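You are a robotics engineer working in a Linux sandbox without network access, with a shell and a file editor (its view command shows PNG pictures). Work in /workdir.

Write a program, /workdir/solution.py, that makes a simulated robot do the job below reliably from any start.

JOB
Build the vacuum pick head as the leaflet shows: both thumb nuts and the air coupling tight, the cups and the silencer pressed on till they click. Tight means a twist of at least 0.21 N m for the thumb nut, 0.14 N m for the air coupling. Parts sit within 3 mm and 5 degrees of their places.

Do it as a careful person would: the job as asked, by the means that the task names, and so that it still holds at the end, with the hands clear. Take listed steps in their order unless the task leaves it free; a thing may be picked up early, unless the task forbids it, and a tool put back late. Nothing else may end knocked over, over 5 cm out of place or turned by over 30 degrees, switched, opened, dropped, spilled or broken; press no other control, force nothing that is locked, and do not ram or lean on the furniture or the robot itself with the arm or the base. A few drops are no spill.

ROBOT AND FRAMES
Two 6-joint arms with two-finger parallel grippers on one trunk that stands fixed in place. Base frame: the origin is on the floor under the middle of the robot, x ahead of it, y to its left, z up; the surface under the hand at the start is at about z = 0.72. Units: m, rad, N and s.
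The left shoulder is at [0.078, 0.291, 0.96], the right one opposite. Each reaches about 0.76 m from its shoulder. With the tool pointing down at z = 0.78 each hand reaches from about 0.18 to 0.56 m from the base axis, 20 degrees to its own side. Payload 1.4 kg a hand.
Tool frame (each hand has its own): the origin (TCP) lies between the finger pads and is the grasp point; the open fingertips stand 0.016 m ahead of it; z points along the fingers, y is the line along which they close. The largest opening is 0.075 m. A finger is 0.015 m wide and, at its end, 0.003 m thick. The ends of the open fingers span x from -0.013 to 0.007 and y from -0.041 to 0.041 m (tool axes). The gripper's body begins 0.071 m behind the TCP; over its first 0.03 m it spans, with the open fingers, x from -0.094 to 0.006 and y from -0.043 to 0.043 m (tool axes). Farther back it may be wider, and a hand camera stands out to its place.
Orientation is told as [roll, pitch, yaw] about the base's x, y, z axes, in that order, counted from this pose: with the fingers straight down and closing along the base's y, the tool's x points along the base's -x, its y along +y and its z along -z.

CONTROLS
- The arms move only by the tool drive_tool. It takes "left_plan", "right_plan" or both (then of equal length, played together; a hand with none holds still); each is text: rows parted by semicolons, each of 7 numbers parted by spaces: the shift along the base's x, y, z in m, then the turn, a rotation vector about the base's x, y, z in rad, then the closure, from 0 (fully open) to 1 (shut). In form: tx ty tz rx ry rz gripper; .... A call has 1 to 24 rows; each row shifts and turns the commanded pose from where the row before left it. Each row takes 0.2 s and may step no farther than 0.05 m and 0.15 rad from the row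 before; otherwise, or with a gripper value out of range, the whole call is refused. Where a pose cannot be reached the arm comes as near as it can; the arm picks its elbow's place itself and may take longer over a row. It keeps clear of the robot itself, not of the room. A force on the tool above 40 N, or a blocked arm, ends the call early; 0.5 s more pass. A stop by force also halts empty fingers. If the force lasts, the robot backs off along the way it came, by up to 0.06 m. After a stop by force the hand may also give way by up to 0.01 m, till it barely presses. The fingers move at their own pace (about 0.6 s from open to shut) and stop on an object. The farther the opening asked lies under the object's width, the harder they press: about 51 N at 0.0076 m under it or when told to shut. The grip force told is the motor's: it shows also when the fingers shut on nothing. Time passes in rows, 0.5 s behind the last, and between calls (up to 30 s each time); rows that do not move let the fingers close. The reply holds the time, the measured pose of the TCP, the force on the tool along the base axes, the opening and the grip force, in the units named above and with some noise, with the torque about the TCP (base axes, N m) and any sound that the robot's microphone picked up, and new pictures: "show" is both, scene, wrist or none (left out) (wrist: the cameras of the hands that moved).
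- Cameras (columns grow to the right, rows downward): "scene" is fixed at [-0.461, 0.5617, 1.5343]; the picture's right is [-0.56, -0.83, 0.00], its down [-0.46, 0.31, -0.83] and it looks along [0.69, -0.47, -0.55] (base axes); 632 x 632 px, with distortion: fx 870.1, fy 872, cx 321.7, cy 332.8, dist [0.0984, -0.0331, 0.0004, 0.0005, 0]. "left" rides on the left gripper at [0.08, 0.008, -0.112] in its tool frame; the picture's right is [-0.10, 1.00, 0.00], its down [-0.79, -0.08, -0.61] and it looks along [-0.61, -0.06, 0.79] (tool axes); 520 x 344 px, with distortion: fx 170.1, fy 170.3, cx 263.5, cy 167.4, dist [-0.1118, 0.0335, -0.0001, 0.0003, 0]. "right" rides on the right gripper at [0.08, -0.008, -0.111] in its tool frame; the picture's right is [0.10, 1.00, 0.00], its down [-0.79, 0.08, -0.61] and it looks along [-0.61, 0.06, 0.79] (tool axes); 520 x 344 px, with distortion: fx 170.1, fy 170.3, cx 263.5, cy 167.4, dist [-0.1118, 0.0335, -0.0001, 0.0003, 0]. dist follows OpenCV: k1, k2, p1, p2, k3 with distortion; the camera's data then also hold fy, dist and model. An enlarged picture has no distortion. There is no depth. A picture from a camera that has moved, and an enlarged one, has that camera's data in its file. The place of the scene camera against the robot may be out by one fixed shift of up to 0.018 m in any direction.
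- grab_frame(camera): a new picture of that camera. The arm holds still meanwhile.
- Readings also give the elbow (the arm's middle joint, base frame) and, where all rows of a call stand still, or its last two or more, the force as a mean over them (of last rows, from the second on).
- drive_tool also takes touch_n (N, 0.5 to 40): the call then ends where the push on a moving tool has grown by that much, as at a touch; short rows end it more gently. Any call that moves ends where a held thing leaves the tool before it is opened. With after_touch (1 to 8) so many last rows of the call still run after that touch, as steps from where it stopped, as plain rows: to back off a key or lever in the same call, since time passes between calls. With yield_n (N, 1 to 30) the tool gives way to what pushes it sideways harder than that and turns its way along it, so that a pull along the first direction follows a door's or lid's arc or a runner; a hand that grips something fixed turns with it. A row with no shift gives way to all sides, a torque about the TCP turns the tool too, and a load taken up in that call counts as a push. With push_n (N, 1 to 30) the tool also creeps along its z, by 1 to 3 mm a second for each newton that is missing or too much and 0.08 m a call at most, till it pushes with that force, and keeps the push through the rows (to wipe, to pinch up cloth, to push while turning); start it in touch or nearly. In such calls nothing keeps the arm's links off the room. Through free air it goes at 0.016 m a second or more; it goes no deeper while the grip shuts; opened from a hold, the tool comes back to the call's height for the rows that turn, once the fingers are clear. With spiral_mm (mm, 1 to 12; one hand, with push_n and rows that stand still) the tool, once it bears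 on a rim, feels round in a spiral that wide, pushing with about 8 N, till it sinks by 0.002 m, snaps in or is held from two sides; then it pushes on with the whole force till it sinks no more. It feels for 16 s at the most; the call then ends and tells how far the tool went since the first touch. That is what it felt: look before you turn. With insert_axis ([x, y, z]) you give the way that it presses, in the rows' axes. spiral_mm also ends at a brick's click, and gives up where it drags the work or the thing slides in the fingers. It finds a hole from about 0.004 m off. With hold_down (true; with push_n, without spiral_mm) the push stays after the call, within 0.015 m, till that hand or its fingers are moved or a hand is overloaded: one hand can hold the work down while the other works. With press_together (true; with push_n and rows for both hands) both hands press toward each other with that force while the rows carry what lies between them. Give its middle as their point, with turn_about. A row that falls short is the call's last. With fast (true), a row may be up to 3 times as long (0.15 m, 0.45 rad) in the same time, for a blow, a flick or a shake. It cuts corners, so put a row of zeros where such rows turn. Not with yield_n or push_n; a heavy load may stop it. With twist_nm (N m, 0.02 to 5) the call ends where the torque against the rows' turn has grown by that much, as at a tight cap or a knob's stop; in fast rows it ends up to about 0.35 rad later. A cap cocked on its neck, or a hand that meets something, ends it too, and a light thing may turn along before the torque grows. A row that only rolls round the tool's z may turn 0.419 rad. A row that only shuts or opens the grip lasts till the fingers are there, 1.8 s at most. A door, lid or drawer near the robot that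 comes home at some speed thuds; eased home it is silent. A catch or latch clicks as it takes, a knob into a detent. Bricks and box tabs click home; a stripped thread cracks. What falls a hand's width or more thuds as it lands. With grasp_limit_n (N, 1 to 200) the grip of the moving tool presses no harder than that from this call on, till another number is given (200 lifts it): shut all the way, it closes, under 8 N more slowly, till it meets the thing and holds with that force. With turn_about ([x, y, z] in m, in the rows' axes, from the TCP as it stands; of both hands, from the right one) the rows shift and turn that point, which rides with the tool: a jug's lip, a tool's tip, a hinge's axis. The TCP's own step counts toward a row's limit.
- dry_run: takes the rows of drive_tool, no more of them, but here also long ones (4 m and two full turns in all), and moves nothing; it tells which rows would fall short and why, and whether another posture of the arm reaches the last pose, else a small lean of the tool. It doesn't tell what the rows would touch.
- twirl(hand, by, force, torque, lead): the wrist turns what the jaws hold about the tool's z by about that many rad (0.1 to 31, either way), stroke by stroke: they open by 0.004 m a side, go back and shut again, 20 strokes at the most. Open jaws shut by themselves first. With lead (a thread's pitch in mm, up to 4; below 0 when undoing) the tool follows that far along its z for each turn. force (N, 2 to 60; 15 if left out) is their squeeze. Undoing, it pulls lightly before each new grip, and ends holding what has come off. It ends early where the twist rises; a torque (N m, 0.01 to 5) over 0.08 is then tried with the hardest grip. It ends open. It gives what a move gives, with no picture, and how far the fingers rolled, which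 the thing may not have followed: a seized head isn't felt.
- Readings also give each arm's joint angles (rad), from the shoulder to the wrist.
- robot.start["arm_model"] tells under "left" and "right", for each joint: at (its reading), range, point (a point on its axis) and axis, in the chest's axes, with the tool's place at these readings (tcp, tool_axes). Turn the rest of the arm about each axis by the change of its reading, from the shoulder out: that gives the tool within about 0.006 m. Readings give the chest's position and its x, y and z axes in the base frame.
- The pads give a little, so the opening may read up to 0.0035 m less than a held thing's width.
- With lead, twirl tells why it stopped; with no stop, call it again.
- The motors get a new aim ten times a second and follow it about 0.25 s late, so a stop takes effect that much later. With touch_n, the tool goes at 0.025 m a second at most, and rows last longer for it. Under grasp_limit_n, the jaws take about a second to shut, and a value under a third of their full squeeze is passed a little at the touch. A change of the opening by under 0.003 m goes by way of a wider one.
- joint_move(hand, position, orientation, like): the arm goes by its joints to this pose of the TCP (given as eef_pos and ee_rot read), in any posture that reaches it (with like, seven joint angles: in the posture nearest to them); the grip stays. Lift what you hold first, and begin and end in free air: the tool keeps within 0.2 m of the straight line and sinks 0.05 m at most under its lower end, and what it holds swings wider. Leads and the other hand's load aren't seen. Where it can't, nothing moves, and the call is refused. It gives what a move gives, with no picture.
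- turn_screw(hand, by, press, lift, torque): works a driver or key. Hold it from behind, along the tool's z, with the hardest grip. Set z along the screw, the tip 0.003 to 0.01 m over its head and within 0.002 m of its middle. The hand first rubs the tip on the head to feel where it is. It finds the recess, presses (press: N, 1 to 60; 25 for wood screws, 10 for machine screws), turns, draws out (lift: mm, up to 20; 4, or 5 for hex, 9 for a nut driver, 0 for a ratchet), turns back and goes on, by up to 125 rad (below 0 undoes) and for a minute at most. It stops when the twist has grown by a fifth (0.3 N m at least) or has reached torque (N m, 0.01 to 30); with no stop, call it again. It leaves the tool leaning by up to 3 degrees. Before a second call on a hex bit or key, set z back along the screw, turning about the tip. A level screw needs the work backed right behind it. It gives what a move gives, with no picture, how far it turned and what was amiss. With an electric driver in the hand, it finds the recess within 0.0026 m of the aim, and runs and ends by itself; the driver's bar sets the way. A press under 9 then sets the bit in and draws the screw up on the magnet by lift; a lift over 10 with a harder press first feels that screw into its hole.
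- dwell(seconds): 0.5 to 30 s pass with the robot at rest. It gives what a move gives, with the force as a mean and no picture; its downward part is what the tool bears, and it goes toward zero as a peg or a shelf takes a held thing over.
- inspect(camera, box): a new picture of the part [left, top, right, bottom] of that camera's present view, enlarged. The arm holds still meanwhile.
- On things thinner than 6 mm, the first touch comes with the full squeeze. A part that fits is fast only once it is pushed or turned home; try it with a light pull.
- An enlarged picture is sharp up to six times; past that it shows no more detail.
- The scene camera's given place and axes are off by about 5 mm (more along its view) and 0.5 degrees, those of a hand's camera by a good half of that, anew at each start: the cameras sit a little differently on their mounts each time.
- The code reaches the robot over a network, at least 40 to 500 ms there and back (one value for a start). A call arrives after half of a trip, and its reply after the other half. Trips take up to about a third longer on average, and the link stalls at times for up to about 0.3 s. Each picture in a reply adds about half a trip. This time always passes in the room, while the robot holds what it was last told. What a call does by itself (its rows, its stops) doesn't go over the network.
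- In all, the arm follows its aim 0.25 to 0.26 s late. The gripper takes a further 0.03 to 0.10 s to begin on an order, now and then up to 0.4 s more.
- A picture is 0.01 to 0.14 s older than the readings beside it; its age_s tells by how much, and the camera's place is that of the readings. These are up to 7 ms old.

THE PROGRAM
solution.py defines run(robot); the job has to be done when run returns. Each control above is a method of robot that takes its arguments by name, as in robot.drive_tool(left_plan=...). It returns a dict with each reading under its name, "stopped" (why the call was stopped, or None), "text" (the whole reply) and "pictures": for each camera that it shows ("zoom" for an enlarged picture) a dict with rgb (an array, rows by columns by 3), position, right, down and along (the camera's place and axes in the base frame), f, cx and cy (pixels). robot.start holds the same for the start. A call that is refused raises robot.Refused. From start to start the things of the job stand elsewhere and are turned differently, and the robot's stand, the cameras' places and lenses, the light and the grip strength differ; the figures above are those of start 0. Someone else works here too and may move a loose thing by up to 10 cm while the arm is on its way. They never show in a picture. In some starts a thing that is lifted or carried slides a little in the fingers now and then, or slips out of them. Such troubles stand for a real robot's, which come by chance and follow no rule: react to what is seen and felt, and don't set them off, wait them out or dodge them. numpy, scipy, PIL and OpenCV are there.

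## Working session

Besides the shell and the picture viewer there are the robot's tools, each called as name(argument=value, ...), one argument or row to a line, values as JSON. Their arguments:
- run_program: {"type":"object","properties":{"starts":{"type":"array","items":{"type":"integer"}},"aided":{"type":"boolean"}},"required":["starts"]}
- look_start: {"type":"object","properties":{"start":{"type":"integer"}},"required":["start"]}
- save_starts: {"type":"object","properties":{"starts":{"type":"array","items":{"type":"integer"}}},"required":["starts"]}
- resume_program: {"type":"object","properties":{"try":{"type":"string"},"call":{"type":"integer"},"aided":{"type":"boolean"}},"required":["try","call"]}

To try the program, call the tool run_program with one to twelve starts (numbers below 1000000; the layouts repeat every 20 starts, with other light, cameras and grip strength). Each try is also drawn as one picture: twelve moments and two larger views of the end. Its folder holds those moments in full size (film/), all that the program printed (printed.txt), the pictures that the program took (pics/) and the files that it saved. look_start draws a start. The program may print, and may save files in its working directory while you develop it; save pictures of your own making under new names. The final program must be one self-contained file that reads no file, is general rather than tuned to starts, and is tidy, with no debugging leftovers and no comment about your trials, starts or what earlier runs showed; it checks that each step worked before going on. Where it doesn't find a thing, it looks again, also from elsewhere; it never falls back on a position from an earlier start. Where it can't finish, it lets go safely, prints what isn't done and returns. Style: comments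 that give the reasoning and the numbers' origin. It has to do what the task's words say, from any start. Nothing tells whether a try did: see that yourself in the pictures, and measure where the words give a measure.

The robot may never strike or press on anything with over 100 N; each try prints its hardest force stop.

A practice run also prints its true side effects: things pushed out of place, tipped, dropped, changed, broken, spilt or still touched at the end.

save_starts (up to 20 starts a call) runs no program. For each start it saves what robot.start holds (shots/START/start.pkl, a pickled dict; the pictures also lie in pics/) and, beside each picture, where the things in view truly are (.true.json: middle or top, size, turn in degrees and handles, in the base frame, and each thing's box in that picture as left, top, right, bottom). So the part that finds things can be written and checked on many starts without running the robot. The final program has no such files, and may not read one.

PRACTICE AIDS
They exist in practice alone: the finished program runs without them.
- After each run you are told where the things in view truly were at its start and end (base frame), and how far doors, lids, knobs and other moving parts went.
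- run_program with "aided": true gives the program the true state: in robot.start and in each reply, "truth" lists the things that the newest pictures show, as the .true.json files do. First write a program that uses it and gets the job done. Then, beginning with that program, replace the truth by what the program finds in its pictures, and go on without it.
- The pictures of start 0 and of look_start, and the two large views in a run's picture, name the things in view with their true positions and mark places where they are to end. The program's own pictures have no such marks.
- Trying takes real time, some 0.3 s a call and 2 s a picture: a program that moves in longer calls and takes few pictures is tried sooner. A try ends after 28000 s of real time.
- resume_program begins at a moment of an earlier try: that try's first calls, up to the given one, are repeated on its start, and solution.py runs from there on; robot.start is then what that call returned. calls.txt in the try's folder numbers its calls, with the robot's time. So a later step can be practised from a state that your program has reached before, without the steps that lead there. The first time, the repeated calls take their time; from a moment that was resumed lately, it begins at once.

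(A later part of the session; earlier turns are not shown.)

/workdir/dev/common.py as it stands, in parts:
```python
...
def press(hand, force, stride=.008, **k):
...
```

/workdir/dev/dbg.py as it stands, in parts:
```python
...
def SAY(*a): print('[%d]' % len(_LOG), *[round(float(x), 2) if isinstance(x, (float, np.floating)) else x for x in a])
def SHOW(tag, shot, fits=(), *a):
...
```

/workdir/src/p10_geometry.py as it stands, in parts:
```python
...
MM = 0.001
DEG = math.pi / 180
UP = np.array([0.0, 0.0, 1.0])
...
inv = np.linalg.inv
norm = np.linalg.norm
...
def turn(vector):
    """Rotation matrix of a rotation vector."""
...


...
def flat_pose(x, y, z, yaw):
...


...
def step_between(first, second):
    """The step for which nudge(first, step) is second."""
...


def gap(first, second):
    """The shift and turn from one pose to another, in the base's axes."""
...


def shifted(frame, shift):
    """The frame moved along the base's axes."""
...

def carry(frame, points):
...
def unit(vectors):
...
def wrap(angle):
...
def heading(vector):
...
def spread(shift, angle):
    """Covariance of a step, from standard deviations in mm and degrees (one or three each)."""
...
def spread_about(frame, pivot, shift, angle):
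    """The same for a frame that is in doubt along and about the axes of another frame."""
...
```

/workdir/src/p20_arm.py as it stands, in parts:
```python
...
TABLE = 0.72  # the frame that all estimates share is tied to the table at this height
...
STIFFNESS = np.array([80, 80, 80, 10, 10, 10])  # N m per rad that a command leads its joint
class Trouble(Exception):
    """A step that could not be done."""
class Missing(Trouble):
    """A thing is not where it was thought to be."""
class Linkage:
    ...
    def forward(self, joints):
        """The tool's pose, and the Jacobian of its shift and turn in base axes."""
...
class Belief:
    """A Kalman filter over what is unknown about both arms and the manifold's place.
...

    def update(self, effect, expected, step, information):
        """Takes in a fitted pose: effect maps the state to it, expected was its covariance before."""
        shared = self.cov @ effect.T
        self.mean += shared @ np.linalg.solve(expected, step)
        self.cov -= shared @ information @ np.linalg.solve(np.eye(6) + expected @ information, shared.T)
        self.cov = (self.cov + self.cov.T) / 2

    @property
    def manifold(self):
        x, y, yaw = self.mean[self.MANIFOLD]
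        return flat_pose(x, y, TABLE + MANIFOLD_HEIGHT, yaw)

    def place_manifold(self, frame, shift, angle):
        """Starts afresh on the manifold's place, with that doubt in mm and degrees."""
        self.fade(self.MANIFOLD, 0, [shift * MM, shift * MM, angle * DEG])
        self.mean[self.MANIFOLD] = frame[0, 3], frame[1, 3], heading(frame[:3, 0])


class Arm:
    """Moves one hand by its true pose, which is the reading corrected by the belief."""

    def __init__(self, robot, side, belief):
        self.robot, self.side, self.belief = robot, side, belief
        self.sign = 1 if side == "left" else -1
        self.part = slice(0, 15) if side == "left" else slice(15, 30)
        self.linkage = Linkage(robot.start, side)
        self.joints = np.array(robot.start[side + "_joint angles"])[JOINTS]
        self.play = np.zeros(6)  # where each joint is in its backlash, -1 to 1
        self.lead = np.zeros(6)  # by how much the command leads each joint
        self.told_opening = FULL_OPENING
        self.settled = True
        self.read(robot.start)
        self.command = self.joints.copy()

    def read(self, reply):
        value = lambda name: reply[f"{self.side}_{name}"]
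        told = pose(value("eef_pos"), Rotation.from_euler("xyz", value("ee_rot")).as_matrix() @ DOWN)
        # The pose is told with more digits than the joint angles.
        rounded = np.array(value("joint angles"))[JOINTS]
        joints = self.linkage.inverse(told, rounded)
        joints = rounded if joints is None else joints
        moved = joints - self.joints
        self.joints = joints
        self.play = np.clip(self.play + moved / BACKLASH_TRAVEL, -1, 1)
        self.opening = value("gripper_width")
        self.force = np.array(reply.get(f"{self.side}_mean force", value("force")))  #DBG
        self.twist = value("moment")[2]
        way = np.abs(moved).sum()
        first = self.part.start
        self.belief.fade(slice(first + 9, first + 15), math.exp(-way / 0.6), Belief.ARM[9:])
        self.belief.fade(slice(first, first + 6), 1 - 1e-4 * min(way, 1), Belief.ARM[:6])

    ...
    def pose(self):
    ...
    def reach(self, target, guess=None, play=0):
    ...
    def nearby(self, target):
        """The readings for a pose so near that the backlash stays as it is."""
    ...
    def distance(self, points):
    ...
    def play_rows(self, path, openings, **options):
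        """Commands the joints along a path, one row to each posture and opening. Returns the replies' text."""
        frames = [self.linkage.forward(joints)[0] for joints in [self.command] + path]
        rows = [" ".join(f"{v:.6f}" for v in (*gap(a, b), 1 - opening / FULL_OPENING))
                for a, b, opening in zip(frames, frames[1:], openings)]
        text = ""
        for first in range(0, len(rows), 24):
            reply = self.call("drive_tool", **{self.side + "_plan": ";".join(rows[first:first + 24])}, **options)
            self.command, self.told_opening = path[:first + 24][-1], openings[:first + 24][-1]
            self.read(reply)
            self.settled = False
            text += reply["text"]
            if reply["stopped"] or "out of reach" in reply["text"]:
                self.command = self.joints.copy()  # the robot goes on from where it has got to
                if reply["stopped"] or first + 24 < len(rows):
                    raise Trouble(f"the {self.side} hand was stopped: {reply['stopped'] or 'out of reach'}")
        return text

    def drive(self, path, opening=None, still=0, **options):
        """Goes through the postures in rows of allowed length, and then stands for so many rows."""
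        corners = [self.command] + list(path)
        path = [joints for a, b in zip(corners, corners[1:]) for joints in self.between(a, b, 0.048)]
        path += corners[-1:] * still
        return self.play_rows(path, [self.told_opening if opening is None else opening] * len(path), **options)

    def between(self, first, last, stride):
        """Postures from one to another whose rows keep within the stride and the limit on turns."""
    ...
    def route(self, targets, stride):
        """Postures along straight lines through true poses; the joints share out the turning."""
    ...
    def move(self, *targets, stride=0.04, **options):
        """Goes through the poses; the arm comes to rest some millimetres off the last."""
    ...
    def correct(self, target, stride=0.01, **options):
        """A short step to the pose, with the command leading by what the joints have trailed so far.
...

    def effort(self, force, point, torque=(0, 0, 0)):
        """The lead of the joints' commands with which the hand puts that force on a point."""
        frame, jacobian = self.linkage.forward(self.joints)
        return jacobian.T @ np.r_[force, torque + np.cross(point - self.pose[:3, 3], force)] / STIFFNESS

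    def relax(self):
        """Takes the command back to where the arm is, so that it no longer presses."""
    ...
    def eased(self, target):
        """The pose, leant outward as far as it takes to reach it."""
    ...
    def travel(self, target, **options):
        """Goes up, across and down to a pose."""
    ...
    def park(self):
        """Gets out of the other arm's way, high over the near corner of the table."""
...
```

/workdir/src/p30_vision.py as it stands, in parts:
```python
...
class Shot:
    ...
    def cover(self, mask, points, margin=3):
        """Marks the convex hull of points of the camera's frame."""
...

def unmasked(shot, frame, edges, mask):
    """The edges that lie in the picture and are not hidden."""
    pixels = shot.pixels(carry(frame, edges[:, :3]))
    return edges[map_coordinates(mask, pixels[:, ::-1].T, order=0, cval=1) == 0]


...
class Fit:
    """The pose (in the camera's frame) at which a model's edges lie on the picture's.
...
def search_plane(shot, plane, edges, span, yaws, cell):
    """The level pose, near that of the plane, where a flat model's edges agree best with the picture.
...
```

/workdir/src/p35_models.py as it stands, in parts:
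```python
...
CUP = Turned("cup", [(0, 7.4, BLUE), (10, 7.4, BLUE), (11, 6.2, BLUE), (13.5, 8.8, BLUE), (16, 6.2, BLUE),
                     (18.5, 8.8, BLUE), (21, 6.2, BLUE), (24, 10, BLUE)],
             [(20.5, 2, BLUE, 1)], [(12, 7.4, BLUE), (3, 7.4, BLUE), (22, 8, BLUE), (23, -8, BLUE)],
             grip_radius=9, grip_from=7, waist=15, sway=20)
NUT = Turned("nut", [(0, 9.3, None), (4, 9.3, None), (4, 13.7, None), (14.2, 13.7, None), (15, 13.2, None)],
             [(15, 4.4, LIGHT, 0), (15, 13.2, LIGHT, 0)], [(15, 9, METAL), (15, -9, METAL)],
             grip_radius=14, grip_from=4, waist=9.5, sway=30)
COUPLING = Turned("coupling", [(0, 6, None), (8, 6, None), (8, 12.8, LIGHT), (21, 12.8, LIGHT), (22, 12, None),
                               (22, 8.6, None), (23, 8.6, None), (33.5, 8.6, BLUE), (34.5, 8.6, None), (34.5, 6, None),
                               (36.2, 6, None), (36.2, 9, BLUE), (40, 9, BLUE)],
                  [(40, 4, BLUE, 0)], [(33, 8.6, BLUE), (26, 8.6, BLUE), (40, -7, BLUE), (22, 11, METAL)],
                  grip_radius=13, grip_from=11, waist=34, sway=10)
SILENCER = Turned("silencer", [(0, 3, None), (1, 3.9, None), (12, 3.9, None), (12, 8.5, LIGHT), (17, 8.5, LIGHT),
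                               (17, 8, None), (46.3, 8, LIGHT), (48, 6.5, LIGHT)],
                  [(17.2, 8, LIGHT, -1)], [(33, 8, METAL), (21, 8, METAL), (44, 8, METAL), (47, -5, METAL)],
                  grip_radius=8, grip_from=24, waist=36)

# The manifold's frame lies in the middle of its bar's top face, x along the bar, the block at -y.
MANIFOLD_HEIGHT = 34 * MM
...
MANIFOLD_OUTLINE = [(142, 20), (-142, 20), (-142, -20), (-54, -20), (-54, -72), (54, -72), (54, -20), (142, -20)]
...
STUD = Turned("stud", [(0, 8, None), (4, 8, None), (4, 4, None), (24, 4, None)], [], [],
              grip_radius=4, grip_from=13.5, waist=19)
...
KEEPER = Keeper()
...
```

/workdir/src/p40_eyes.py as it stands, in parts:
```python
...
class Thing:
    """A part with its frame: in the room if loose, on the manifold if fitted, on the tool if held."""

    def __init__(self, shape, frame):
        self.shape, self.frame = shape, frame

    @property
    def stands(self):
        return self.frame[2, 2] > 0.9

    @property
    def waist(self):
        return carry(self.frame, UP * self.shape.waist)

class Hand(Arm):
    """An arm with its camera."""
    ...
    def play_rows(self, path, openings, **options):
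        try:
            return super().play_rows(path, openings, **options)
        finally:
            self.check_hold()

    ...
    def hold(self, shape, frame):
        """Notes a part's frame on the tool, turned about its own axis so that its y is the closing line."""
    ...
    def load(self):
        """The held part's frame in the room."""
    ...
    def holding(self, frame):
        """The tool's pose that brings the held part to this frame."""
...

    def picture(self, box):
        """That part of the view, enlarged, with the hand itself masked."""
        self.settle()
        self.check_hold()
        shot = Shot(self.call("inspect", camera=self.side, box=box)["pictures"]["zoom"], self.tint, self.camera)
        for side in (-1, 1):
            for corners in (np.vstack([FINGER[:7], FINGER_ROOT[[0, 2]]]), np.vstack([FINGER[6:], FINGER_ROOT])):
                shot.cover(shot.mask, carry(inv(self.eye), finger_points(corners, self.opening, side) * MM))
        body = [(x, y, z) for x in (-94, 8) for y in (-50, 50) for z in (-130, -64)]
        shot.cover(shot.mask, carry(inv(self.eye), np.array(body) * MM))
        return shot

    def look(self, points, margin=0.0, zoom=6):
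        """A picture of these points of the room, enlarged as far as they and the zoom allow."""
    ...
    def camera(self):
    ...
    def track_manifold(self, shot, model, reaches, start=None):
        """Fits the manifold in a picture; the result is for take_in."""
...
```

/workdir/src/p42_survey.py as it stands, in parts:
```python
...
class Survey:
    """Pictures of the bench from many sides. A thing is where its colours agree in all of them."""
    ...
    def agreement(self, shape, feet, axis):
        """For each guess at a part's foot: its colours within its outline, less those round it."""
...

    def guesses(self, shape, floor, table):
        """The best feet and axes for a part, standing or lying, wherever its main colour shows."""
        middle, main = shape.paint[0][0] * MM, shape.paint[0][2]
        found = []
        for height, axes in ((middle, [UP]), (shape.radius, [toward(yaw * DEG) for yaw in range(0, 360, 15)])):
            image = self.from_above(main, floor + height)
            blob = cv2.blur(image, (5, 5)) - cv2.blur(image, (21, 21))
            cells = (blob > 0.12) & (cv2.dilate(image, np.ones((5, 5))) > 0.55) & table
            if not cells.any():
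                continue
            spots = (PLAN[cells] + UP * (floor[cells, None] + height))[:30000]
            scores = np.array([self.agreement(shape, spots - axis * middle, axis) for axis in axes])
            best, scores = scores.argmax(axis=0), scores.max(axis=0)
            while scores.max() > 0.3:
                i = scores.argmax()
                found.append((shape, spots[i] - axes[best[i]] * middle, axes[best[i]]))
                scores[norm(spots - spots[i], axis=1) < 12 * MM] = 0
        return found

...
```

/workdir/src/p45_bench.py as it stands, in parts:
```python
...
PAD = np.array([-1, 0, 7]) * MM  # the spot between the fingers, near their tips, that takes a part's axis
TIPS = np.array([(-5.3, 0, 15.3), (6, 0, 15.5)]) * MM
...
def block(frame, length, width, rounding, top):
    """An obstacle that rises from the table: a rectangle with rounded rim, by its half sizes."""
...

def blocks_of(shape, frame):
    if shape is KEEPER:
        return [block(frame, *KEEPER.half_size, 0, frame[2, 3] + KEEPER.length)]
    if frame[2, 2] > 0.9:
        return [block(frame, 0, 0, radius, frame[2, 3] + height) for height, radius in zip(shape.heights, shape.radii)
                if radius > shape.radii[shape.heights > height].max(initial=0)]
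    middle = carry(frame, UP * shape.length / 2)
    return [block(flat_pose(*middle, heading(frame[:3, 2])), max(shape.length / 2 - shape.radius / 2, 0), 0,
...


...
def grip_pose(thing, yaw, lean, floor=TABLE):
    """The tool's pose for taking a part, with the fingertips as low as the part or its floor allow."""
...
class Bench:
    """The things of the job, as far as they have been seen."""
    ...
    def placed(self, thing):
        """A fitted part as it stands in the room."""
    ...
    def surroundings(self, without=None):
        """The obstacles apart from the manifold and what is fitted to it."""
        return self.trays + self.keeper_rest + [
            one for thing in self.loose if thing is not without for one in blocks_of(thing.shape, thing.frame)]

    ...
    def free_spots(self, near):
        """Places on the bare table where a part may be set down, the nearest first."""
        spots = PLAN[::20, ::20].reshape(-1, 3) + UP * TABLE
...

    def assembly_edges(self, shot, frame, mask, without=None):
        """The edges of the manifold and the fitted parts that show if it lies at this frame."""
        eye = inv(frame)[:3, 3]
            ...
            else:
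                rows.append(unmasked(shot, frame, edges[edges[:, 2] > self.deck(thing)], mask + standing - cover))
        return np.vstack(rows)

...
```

```bash
cd /workdir && python3 - <<'EOF'
import re
def sub(f,a,b,n=1):
    s=open(f).read(); assert s.count(a)>=1,(f,a); open(f,'w').write(s.replace(a,b) if n==0 else s.replace(a,b,n))
f='src/p20_arm.py'
sub(f,'''        self.settled = True
        self.read(robot.start)''','''        self.settled = True
        self.heard = ""
        self.read(robot.start)''')
sub(f,'''        self.twist = value("moment")[2]
''','''        self.twist = value("moment")[2]
        self.heard += str(reply.get("heard", ""))
''')
sub(f,'''one row to each posture and opening. Returns the replies' text."""''','''one row to each posture and opening."""''')
sub(f,'''        text = ""
''','')
sub(f,'''            text += reply["text"]
''','')
sub(f,'''        return text
''','')
sub(f,'''        return self.play_rows(path, [self.told''','''        self.play_rows(path, [self.told''')
sub(f,'''        self.mean[self.MANIFOLD] = frame[0, 3], frame[1, 3], heading(frame[:3, 0])
''','''        self.mean[self.MANIFOLD] = frame[0, 3], frame[1, 3], heading(frame[:3, 0])

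    def jostle_manifold(self, shift, angle):
        """Adds to the doubt about the manifold's place, as it lies loose and has been worked on."""
        self.cov[self.MANIFOLD, self.MANIFOLD] += np.diag([shift * MM, shift * MM, angle * DEG]) ** 2
''')
sub(f,'''    def effort(self, force, point, torque=(0, 0, 0)):
        """The lead of the joints' commands with which the hand puts that force on a point."""
        frame, jacobian = self.linkage.forward(self.joints)
        return jacobian.T @ np.r_[force, torque + np.cross(point - self.pose[:3, 3], force)] / STIFFNESS
''','''    def line_up(self, target, tolerance, **options):
        """Corrects until the tool is that near to the vertical through the pose, four times at most."""
        for _ in range(4):
            self.correct(target, **options)
            if norm(gap(self.pose, target)[:2]) < tolerance:
                return

    def effort(self, force, point):
        """The lead of the joints' commands with which the hand presses down on a point with that force."""
        jacobian = self.linkage.forward(self.joints)[1]
        return -force * jacobian.T @ np.r_[UP, np.cross(point - self.pose[:3, 3], UP)] / STIFFNESS
''')
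f='src/p40_eyes.py'
sub(f,'return super().play_rows(path, openings, **options)','super().play_rows(path, openings, **options)')
sub(f,'''    def __init__(self, shape, frame):
        self.shape, self.frame = shape, frame
''','''    def __init__(self, shape, frame):
        self.shape, self.frame = shape, frame
        # Until it is seen from near, a loose part is known to some millimetres, and rests on its floor.
        if shape is KEEPER:
            self.doubt = spread((4, 4, 1.5), (1, 1, 2))
        elif self.stands:
            self.doubt = spread((5, 5, 1), (0.5, 0.5, 0.1))
        else:
            self.doubt = spread_about(frame, flat_pose(*self.waist, heading(frame[:3, 2])), (5, 5, 3), (0.1, 8, 8))
''')
sub(f,'''    @property
    def waist(self):
        return carry(self.frame, UP * self.shape.waist)
''','''    @property
    def waist(self):
        return carry(self.frame, UP * self.shape.waist)

    @property
    def hull(self):
        return carry(self.frame, self.shape.hull)

    def yaws(self):
        """The two yaws of the tool at which the fingers close across it; None if any yaw will do."""
        if self.shape is KEEPER or not self.stands:
            yaw = heading(-self.frame[:3, 0 if self.shape is KEEPER else 2])
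            return [yaw, yaw + math.pi]
        return None

    def suited(self, yaw):
        """Of the yaws that suit it, the nearest to this one."""
        return min(self.yaws() or [yaw], key=lambda other: abs(wrap(other - yaw)))
''')
sub(f,'''    def picture(self, box):''','''    def press(self, force):
        """Presses the held part down with that force, and takes all sideways strain off it."""
        self.drive(self.between(self.command, self.joints + self.effort(force, self.load[:3, 3]), 8 * MM), still=1)

    def picture(self, box):''')
f='src/p45_bench.py'
sub(f,'''def blocks_of(''','''# The robot's own platform, measured in the scene camera's pictures, with the margin that the arms keep.
PLATFORM = block(pose(), 0.16, 0.43, 0.015, 0.88)


def blocks_of(''')
sub(f,'return self.trays + self.keeper_rest + [','return [PLATFORM] + self.trays + self.keeper_rest + [')
EOF
cat > src/p50_fitter.py <<'EOF'
# ---------------------------------------------------------------- what a hand does with one part

# Margins of the opening over the part's width: coming down on a loose part, and on the manifold.
LOOSE_MARGIN, FITTED_MARGIN = 14 * MM, 8 * MM
FULL_GRIP = 200  # as a limit on the grip force, this lifts the limit
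# The search reaches (pixels) of a fit from a guess that is good to some millimetres, or to one.
WIDE, NARROW = (20, 14, 10, 7, 5, 3, 2, 2), (6, 4, 3, 2, 2)


class Place:
    """Where a part belongs on the manifold, in mm: its foot is first guided at entry and ends at seat."""

    def __init__(self, shape, x, y, entry, seat):
        self.shape, self.frame = shape, pose(np.array([x, y, seat]) * MM)
        self.depth = (entry - seat) * MM
        self.thing = None  # the part, once it is there
        self.done = False

    def __str__(self):
        return f"the {self.shape.name} at {self.frame[0, 3] / MM:+.0f} mm along the manifold"


def fit_part(shot, shape, guess, cov, reaches, start=None):
    """Fits a part in a picture. The guess, the start and the result's place are frames of the room."""
    model = lambda frame: unmasked(shot, frame, shape.edges(inv(frame)[:3, 3]), shot.mask)
    seen = lambda frame: inv(shot.camera) @ frame
    fit = Fit(shot, seen(guess), cov, model, reaches, seen(guess if start is None else start))
    fit.place = shot.camera @ fit.frame
    return fit


def best_fit(fits):
    return max(fits, key=lambda fit: fit.share)


class Fitter:
    """Works with one hand at a time, while the other one is parked."""

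    def __init__(self, robot):
        self.belief = Belief()
        self.bench = Bench(self.belief)
        self.hands = [Hand(robot, side, self.belief) for side in ("right", "left")]
        self.hand = self.hands[0]

    def use(self, hand):
        if hand is not self.hand:
            self.hand.park()
            self.hand = hand

    def nearer_hand(self, point):
        return min(self.hands, key=lambda hand: hand.distance(point))

    # ---- seeing

    def manifold_shot(self, margin):
        outline = np.c_[MANIFOLD_OUTLINE, np.zeros(len(MANIFOLD_OUTLINE))] * MM
        return self.hand.look(carry(self.belief.manifold, outline), margin, 4)

    def search_manifold(self, shot, mask, span, yaws, cell):
        """The manifold's frame in the camera's, within that span and those yaws of where it is believed."""
        plane = inv(shot.camera) @ self.belief.manifold
        edges = self.bench.assembly_edges(shot, plane, mask)
        if len(edges) < 50:
            return plane
        return search_plane(shot, plane, flattened(edges, inv(plane)[:3, 3]), span, yaws * DEG, cell)[1]

    def fit_manifold(self, shot, spans=(0, 15 * MM), without=None):
        """Takes the manifold's place in a picture into the belief, searching over each span in turn."""
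        hand, mask = self.hand, shot.mask.copy()
        for thing in filter(None, [without and self.bench.placed(without), hand.held and Thing(hand.held.shape, hand.load)]):
            shot.cover(mask, carry(inv(shot.camera), thing.hull), 4)
        for span in spans:
            start = inv(shot.camera) @ self.belief.manifold
            if span:
                start = self.search_manifold(shot, mask, span, np.arange(-9, 10, 1.5), 1.5 * MM)
                self.belief.jostle_manifold(span / MM / 3, 2)
            edges = self.bench.assembly_edges(shot, start, mask, without)
            fit = hand.track_manifold(shot, lambda frame: edges, (8, 5, 3, 2, 2), start)
            SHOW("man", shot, [fit], span, fit.evidence[2] * U6, bad=fit.share < 0.75)  #DBG
            if fit.share > 0.65 and fit.hits > 60:
                self.belief.update(*fit.evidence)
                return fit.share
        raise Missing("the manifold is not where it was")

    def see_load(self, shot, cov):
        """Finds how the part sits in the fingers, also after it has slid or swung between the pads."""
        hand, shape = self.hand, self.hand.held.shape
        fit = fit_part(shot, shape, hand.load, cov, (10,) + NARROW)
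        if fit.share < 0.75:
            slid = spread_about(hand.held.frame, pose(PAD), (4, 0.3, 4), (0.5, 10, 0.5))
            fit = best_fit([fit] + [
                fit_part(shot, shape, hand.load, slid, WIDE, hand.pose @ swing @ hand.held.frame @ pose(UP * slide * MM))
                for swing in (pose(PAD, turn((0, angle * DEG, 0))) @ pose(-PAD) for angle in (0, -12, 12))
                for slide in (0, -5, -10)])
        SHOW("load", shot, [fit], shape.name, step_between(hand.load, fit.place) * U6, bad=fit.share < 0.75)  #DBG
        if fit.share < 0.5:
            raise Trouble(f"the {shape.name} is not seen properly in the {hand.side} hand")
        hand.hold(shape, inv(hand.pose) @ fit.place)

    def locate(self, thing, spins=(0,)):
        """Finds a loose part within 12 mm of its place, turned by one of the spins (degrees)."""
        shape = thing.shape
        shot = self.hand.look(thing.hull, 14 * MM, 5)
        eye = shot.camera[:3, 3]
        for other in self.bench.loose:
            if norm(other.waist - eye) < norm(thing.waist - eye) - 10 * MM:
                shot.cover(shot.mask, carry(inv(shot.camera), other.hull))
        middle, fits = thing.hull.mean(axis=0), []
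        for spin in spins:
            start = guess = pose(middle, turn(UP * spin * DEG)) @ pose(-middle) @ thing.frame
            if shape is not KEEPER:
                start = Survey([shot]).centred(shape, guess)
            # From one posture to the next the arm's own place is in doubt too.
            fits.append(fit_part(shot, shape, guess, thing.doubt + spread(0.7, 0.3), WIDE, start))
        fit = best_fit(fits)
        SHOW("part", shot, [fit], shape.name, gap(thing.frame, fit.place) * U6, bad=fit.share < 0.7 or not thing.stands)  #DBG
        if fit.share < 0.5:
            raise Missing(f"a {shape.name} is not where it was")
        thing.frame, thing.doubt = fit.place, fit.cov

    def height_over_seat(self, place):
        """How far a part stands over its seat, as the hand's camera now sees it."""
        self.belief.jostle_manifold(0.5, 0.2)
        shot = self.hand.look(self.bench.placed(place.thing).hull, 45 * MM, 4)
        self.fit_manifold(shot, without=place.thing)
        seat, eye = self.belief.manifold @ place.frame, shot.camera[:3, 3]
        for other in map(self.bench.placed, self.bench.fitted):
            if place.shape is KEEPER and other.shape is not KEEPER or (
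                    other.shape is not KEEPER and norm((other.waist - eye)[:2]) < norm((seat[:3, 3] - eye)[:2]) - 10 * MM):
                shot.cover(shot.mask, carry(inv(shot.camera), other.hull[other.hull[:, 2] > self.belief.manifold[2, 3]]))
        deck = self.bench.deck(place.thing) - place.frame[2, 3]
        model = lambda frame: unmasked(shot, frame, above(place.shape.edges(inv(frame)[:3, 3]), deck), shot.mask)
        guess = inv(shot.camera) @ seat
        fit = best_fit([Fit(shot, guess, spread((0.3, 0.3, 10), (1, 1, 0.3)), model, (10,) + NARROW, guess @ pose(UP * height))
                        for height in np.arange(0, place.depth + 2 * MM, 3 * MM)])
        SHOW("seat", shot, [fit], place.shape.name, step_between(guess, fit.frame) * U6, bad=fit.share < 0.7)  #DBG
        if fit.share < 0.5:
            raise Missing(f"{place} is not seen there")
        return step_between(guess, fit.frame)[2]

    # ---- taking and letting go

    def hover(self, thing, target, margin):
        """Goes to where the open fingertips are 14 mm over a part. Returns the height over the gripping pose."""
        rise = thing.hull[:, 2].max() - carry(target, TIPS)[:, 2].min() + 14 * MM
        self.hand.travel(shifted(target, UP * rise), opening=2 * thing.shape.grip_radius + margin)
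        return rise

    def come_down(self, target, rise):
        self.hand.line_up(shifted(target, UP * (rise - 8 * MM)), 2.5 * MM)
        self.hand.correct(shifted(target, UP * 6 * MM), stride=12 * MM)
        self.hand.line_up(target, 1.5 * MM, stride=4 * MM)

    def pick(self, thing, yaw, lean):
        hand, shape = self.hand, thing.shape
        floor = self.bench.floor(thing.waist)
        rise = self.hover(thing, grip_pose(thing, yaw, lean, floor), LOOSE_MARGIN)
        self.locate(thing)
        target = grip_pose(thing, thing.suited(yaw), lean, floor)
        self.come_down(target, rise)
        SAY("grip", gap(hand.pose, target)[:3] * 1e3)  #DBG
        hand.grip(0, grasp_limit_n=FULL_GRIP)
        self.bench.loose.remove(thing)
        frame = inv(hand.pose) @ thing.frame
        frame[:3, 3] -= carry(frame, UP * shape.waist) * (0, 1, 0)  # the jaws have centred it
        hand.hold(shape, frame)
        hand.correct(shifted(hand.pose, UP * 25 * MM), stride=8 * MM)
        hand.move(hand.eased(shifted(hand.pose, UP * 45 * MM)))
        self.see_load(hand.look(carry(hand.load, shape.hull), 12 * MM), spread((0.7, 0.7, 0.5), 1.5))

    def let_go(self, top, opening):
        """Opens without strain and rises till the fingertips are 15 mm over that height."""
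        hand = self.hand
        hand.relax()
        hand.held = None
        hand.grip(opening)
        rise = top + 15 * MM - carry(hand.pose, TIPS)[:, 2].min()
        if rise > 0:
            hand.move(shifted(hand.pose, UP * rise), stride=12 * MM)

    def set_down(self, frame):
        """Puts the held part on the table at this frame."""
        hand, shape = self.hand, self.hand.held.shape
        at = lambda height: hand.holding(shifted(frame, UP * height * MM))
        hand.travel(at(20))
        self.see_load(hand.look(carry(hand.load, shape.hull), 12 * MM), spread((0.5, 0.5, 0.3), 0.7))
        for height in (10, 4, -2):
            hand.correct(at(height), stride=4 * MM)
        hand.press(2)
        thing = Thing(shape, hand.load)
        SAY("set down", gap(frame, hand.load) * U6)  #DBG
        self.let_go(thing.hull[:, 2].max(), 2 * shape.radius + LOOSE_MARGIN)
        if thing.frame[2, 2] > math.cos(shape.sway + 5 * DEG):
            thing = Thing(shape, flat_pose(*thing.frame[:2, 3], TABLE, 0))
        self.bench.loose.append(thing)

    # ---- fitting

    def insert(self, place, yaw):
        """Brings the held part to its place, and lets go of it when it is in as far as it goes without turning."""
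        hand, shape = self.hand, place.shape

        def entry(height=0):
            seat = Thing(shape, self.belief.manifold @ place.frame)
            return flat_pose(*(seat.frame[:3, 3] + UP * (place.depth + height * MM)), seat.suited(yaw))

        lift = 8 if shape is KEEPER else 0  # the stems' barbs stand that much over the shoulders that guide it
        hand.travel(hand.holding(entry(18 + lift)))
        for _ in range(3):
            shot = hand.look(hand.load[:3, 3], 0.13 if shape is KEEPER else 0.05, 4)
            self.see_load(shot, spread((0.5, 0.5, 0.2), 0.7))
            self.fit_manifold(shot)
            far = norm(gap(hand.load, entry())[:2]) > 8 * MM
            hand.line_up(hand.holding(entry((18 if far else 10) + lift)), 2 * MM)
            if not far:
                break
        hand.heard = ""
        for height in (5 + lift, 2):
            hand.correct(hand.holding(entry(height)), stride=4 * MM)
        self.feel_in(entry(), 2 * MM if shape in TIGHT else 5 * MM if shape is KEEPER else 3.2 * MM)
        if shape not in TIGHT:
            self.push_home(place, shifted(entry(), -UP * place.depth))
        place.thing = Thing(shape, place.frame @ pose(UP * (place.depth - 3 * MM if shape in TIGHT else 0)))
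        self.bench.fitted.append(place.thing)
        self.let_go(self.bench.placed(place.thing).hull[:, 2].max() + lift * 3 * MM, 2 * shape.grip_radius + FITTED_MARGIN)

    def feel_in(self, entry, depth):
        """Lowers the held part with about 3 N until it is that deep under the entry.

        While it rests on the rim, friction holds it off the middle, so the command is moved
        farther and farther toward the middle until it slides there and drops in.
        """
        hand = self.hand
        offset, trace = np.zeros(6), [gap(entry, hand.load) * U6]
        for count in range(12):
            aim = pose(entry[:3, 3] + offset[:3] - UP * (depth + 1 * MM), turn(offset[3:]) @ entry[:3, :3])
            joints = hand.nearby(hand.holding(aim)) + hand.lead + hand.effort(min(count, 2), hand.load[:3, 3])
            hand.drive(hand.between(hand.command, joints, 3 * MM))
            miss = gap(hand.load, entry)
            trace.append(-miss * U6)  #DBG
            if miss[2] > depth:
                SAY("in", count, " ".join("(%.1f %.1f %.1f|%.1f)" % tuple(w[[0, 1, 2, 5]]) for w in trace))  #DBG
                return
            offset[:2] += unit(miss[:2]) * max(1.2 * norm(miss[:2]), 0.8 * MM)
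            offset[5] += miss[5]
        SAY("not in", " ".join("(%.1f %.1f %.1f|%.1f)" % tuple(w[[0, 1, 2, 5]]) for w in trace))  #DBG
        raise Trouble(f"the {hand.held.shape.name} does not go in")

    def push_home(self, place, seat):
        """Pushes ever harder until the part is down, and has clicked if it is one that clicks."""
        hand = self.hand
        hand.correct(hand.holding(shifted(seat, -UP * 3 * MM)), stride=5 * MM)
        for force in (4, 8, 14, 22):
            hand.press(force)
            SAY("pressed", force, gap(seat, hand.load) * U6, hand.heard)  #DBG
            if "snap" in hand.heard if place.shape in CLICKING else gap(seat, hand.load)[2] < 2 * MM:
                return
        raise Trouble(f"{place} does not go home")

    def screw(self, place, lean, yaws):
        """Runs a part down its thread in strokes from the first of the yaws to the last, and tightens it.

        A light grip serves as a clutch: it slips at about 0.011 N m for each newton.
        """
        hand, shape, thing = self.hand, place.shape, place.thing
        opening = 2 * shape.grip_radius + FITTED_MARGIN + 2 * MM
        at = lambda yaw: grip_pose(self.bench.placed(thing), yaw, lean)

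        def arc(first, last):
            joints, path = hand.joints, []
            for yaw in np.linspace(first, last, int(abs(last - first) / 0.3) + 2)[1:]:
                joints = hand.reach(at(yaw), joints)
                path.append(joints + lead)
            return path + path[-1:] * 2

        yaw = middle = np.mean(yaws)
        rise = self.hover(self.bench.placed(thing), at(yaw), opening - 2 * shape.grip_radius)
        thing.frame = place.frame @ pose(UP * self.height_over_seat(place))
        self.come_down(at(yaw), rise)
        lead = 0.5 * hand.lead
        for count in range(int(1.5 * place.depth / PITCH * 2 * math.pi / (yaws[0] - yaws[1])) + 3):
            path = [hand.command] + arc(yaw, yaws[0])
            hand.play_rows(path, [opening] * (len(path) - 1) + [0], fast=True, grasp_limit_n=12)
            if hand.opening < 1.6 * shape.grip_radius:
                raise Missing(f"{place} is not between the fingers")
            path, yaw = arc(yaws[0], yaws[1]), yaws[1]
            hand.play_rows(path, [0] * len(path), fast=True, grasp_limit_n=12)
            thing.frame[2, 3] = max(place.frame[2, 3], thing.frame[2, 3] - PITCH * (yaws[0] - yaws[1]) / (2 * math.pi))
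            SAY("stroke", count, (thing.frame - place.frame)[2, 3] * 1e3, hand.twist, gap(at(yaw), hand.pose) * U6, TRUE(shape, hand.pose))  #DBG
            if hand.twist > 0.1 and thing.frame[2, 3] < place.frame[2, 3] + 2 * MM:
                start = min(yaws[0], middle + 0.3)
                hand.play_rows([hand.command] + arc(yaw, start), [opening] * (len(arc(yaw, start)) + 1), fast=True)
                tight, yaw = self.tighten(at, start, yaws[1], TIGHT[shape])
                if tight:
                    thing.frame = place.frame
                    return self.let_go(self.bench.placed(thing).hull[:, 2].max(), opening)
        raise Trouble(f"{place} does not get tight")

    def tighten(self, at, yaw, last, torque):
        """Turns on with a firm grip until the twist has been well over the torque in three steps.

        The twist reads about 0.03 N m high and scatters by 0.04. Returns the success and the yaw.
        """
        hand = self.hand
        wanted = torque + 0.08
        grip, firm, slipping = (wanted + 0.03) / 0.011, 0, 0
        hand.correct(at(yaw))
        hand.grip(0, grasp_limit_n=grip)
        lead = 0.5 * hand.lead
        while yaw > last and firm < 3:
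            yaw -= 0.025 if hand.twist > 0.1 else 0.06
            hand.drive([hand.nearby(at(yaw)) + lead], still=1, grasp_limit_n=grip)
            SAY("tighten", grip, hand.twist, (hand.command - hand.joints) * 1e3, TRUE(None, hand.pose))  #DBG
            firm += hand.twist > wanted
            slipping += 0.1 < hand.twist < wanted
            if slipping > 4:
                grip, slipping = 1.25 * grip, 0
        return firm == 3, yaw

    def pull(self, stud, lean, yaw, way):
        """Drags the manifold by one of its studs."""
        hand = self.hand
        rise = self.hover(self.bench.placed(stud), grip_pose(self.bench.placed(stud), yaw, lean), LOOSE_MARGIN)
        self.fit_manifold(hand.look(self.bench.placed(stud).waist, 0.08, 4))
        target = grip_pose(self.bench.placed(stud), yaw, lean)
        self.come_down(target, rise)
        hand.grip(0, grasp_limit_n=FULL_GRIP)
        # The soft arm trails by about 12 mm under the manifold's friction.
        hand.drive(np.array(hand.route([shifted(target, way + unit(way) * 12 * MM)], 6 * MM)) + hand.lead, still=1)
        SAY("pulled", way * 1e3, gap(target, hand.pose) * U6)  #DBG
        self.let_go(self.bench.placed(stud).hull[:, 2].max(), 2 * STUD.grip_radius + LOOSE_MARGIN)
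EOF
python3 - <<'EOF'
def sub(f,a,b,n=1):
    s=open(f).read(); assert s.count(a)>=1,(f,a); open(f,'w').write(s.replace(a,b,n))
sub('/workdir/src/p30_vision.py','''def unmasked(''','''def above(edges, height):
    return edges[edges[:, 2] > height]


def flattened(edges, eye):
    """The edges, moved along the lines of sight into the plane z = 0."""
    drop = lambda points: eye + (points - eye) * eye[2] / (eye[2] - points[:, 2:])
    points = drop(edges[:, :3])
    along = unit(drop(edges[:, :3] + 1e-4 * edges[:, 3:6]) - points)
    across = np.cross(along, UP)
    across *= np.sign((across * (drop(edges[:, :3] + 1e-4 * edges[:, 6:9]) - points)).sum(axis=1, keepdims=True))
    return np.c_[points, along, across, edges[:, 9:]]


def unmasked(''')
sub('/workdir/src/p45_bench.py','edges[edges[:, 2] > self.deck(thing)]','above(edges, self.deck(thing))')
sub('/workdir/src/p42_survey.py','''    def guesses(''','''    def centred(self, shape, frame):
        """The frame, shifted by up to 12 mm to where a part agrees best."""
        shifts = np.mgrid[-8:9, -8:9, 0:1].reshape(3, -1).T * 1.5 * MM
        scores = self.agreement(shape, frame[:3, 3] + shifts, frame[:3, 2]) - 4 * norm(shifts, axis=1)
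        return shifted(frame, shifts[scores.argmax()])

    def guesses(''')
sub('/workdir/src/p35_models.py','''# The manifold's frame lies''','''TIGHT = {NUT: 0.21, COUPLING: 0.14}  # N m, from the job
CLICKING = CUP, SILENCER
PITCH = 1.25 * MM  # of both threads

# The manifold's frame lies''')
EOF
```

```text
(no output)
```

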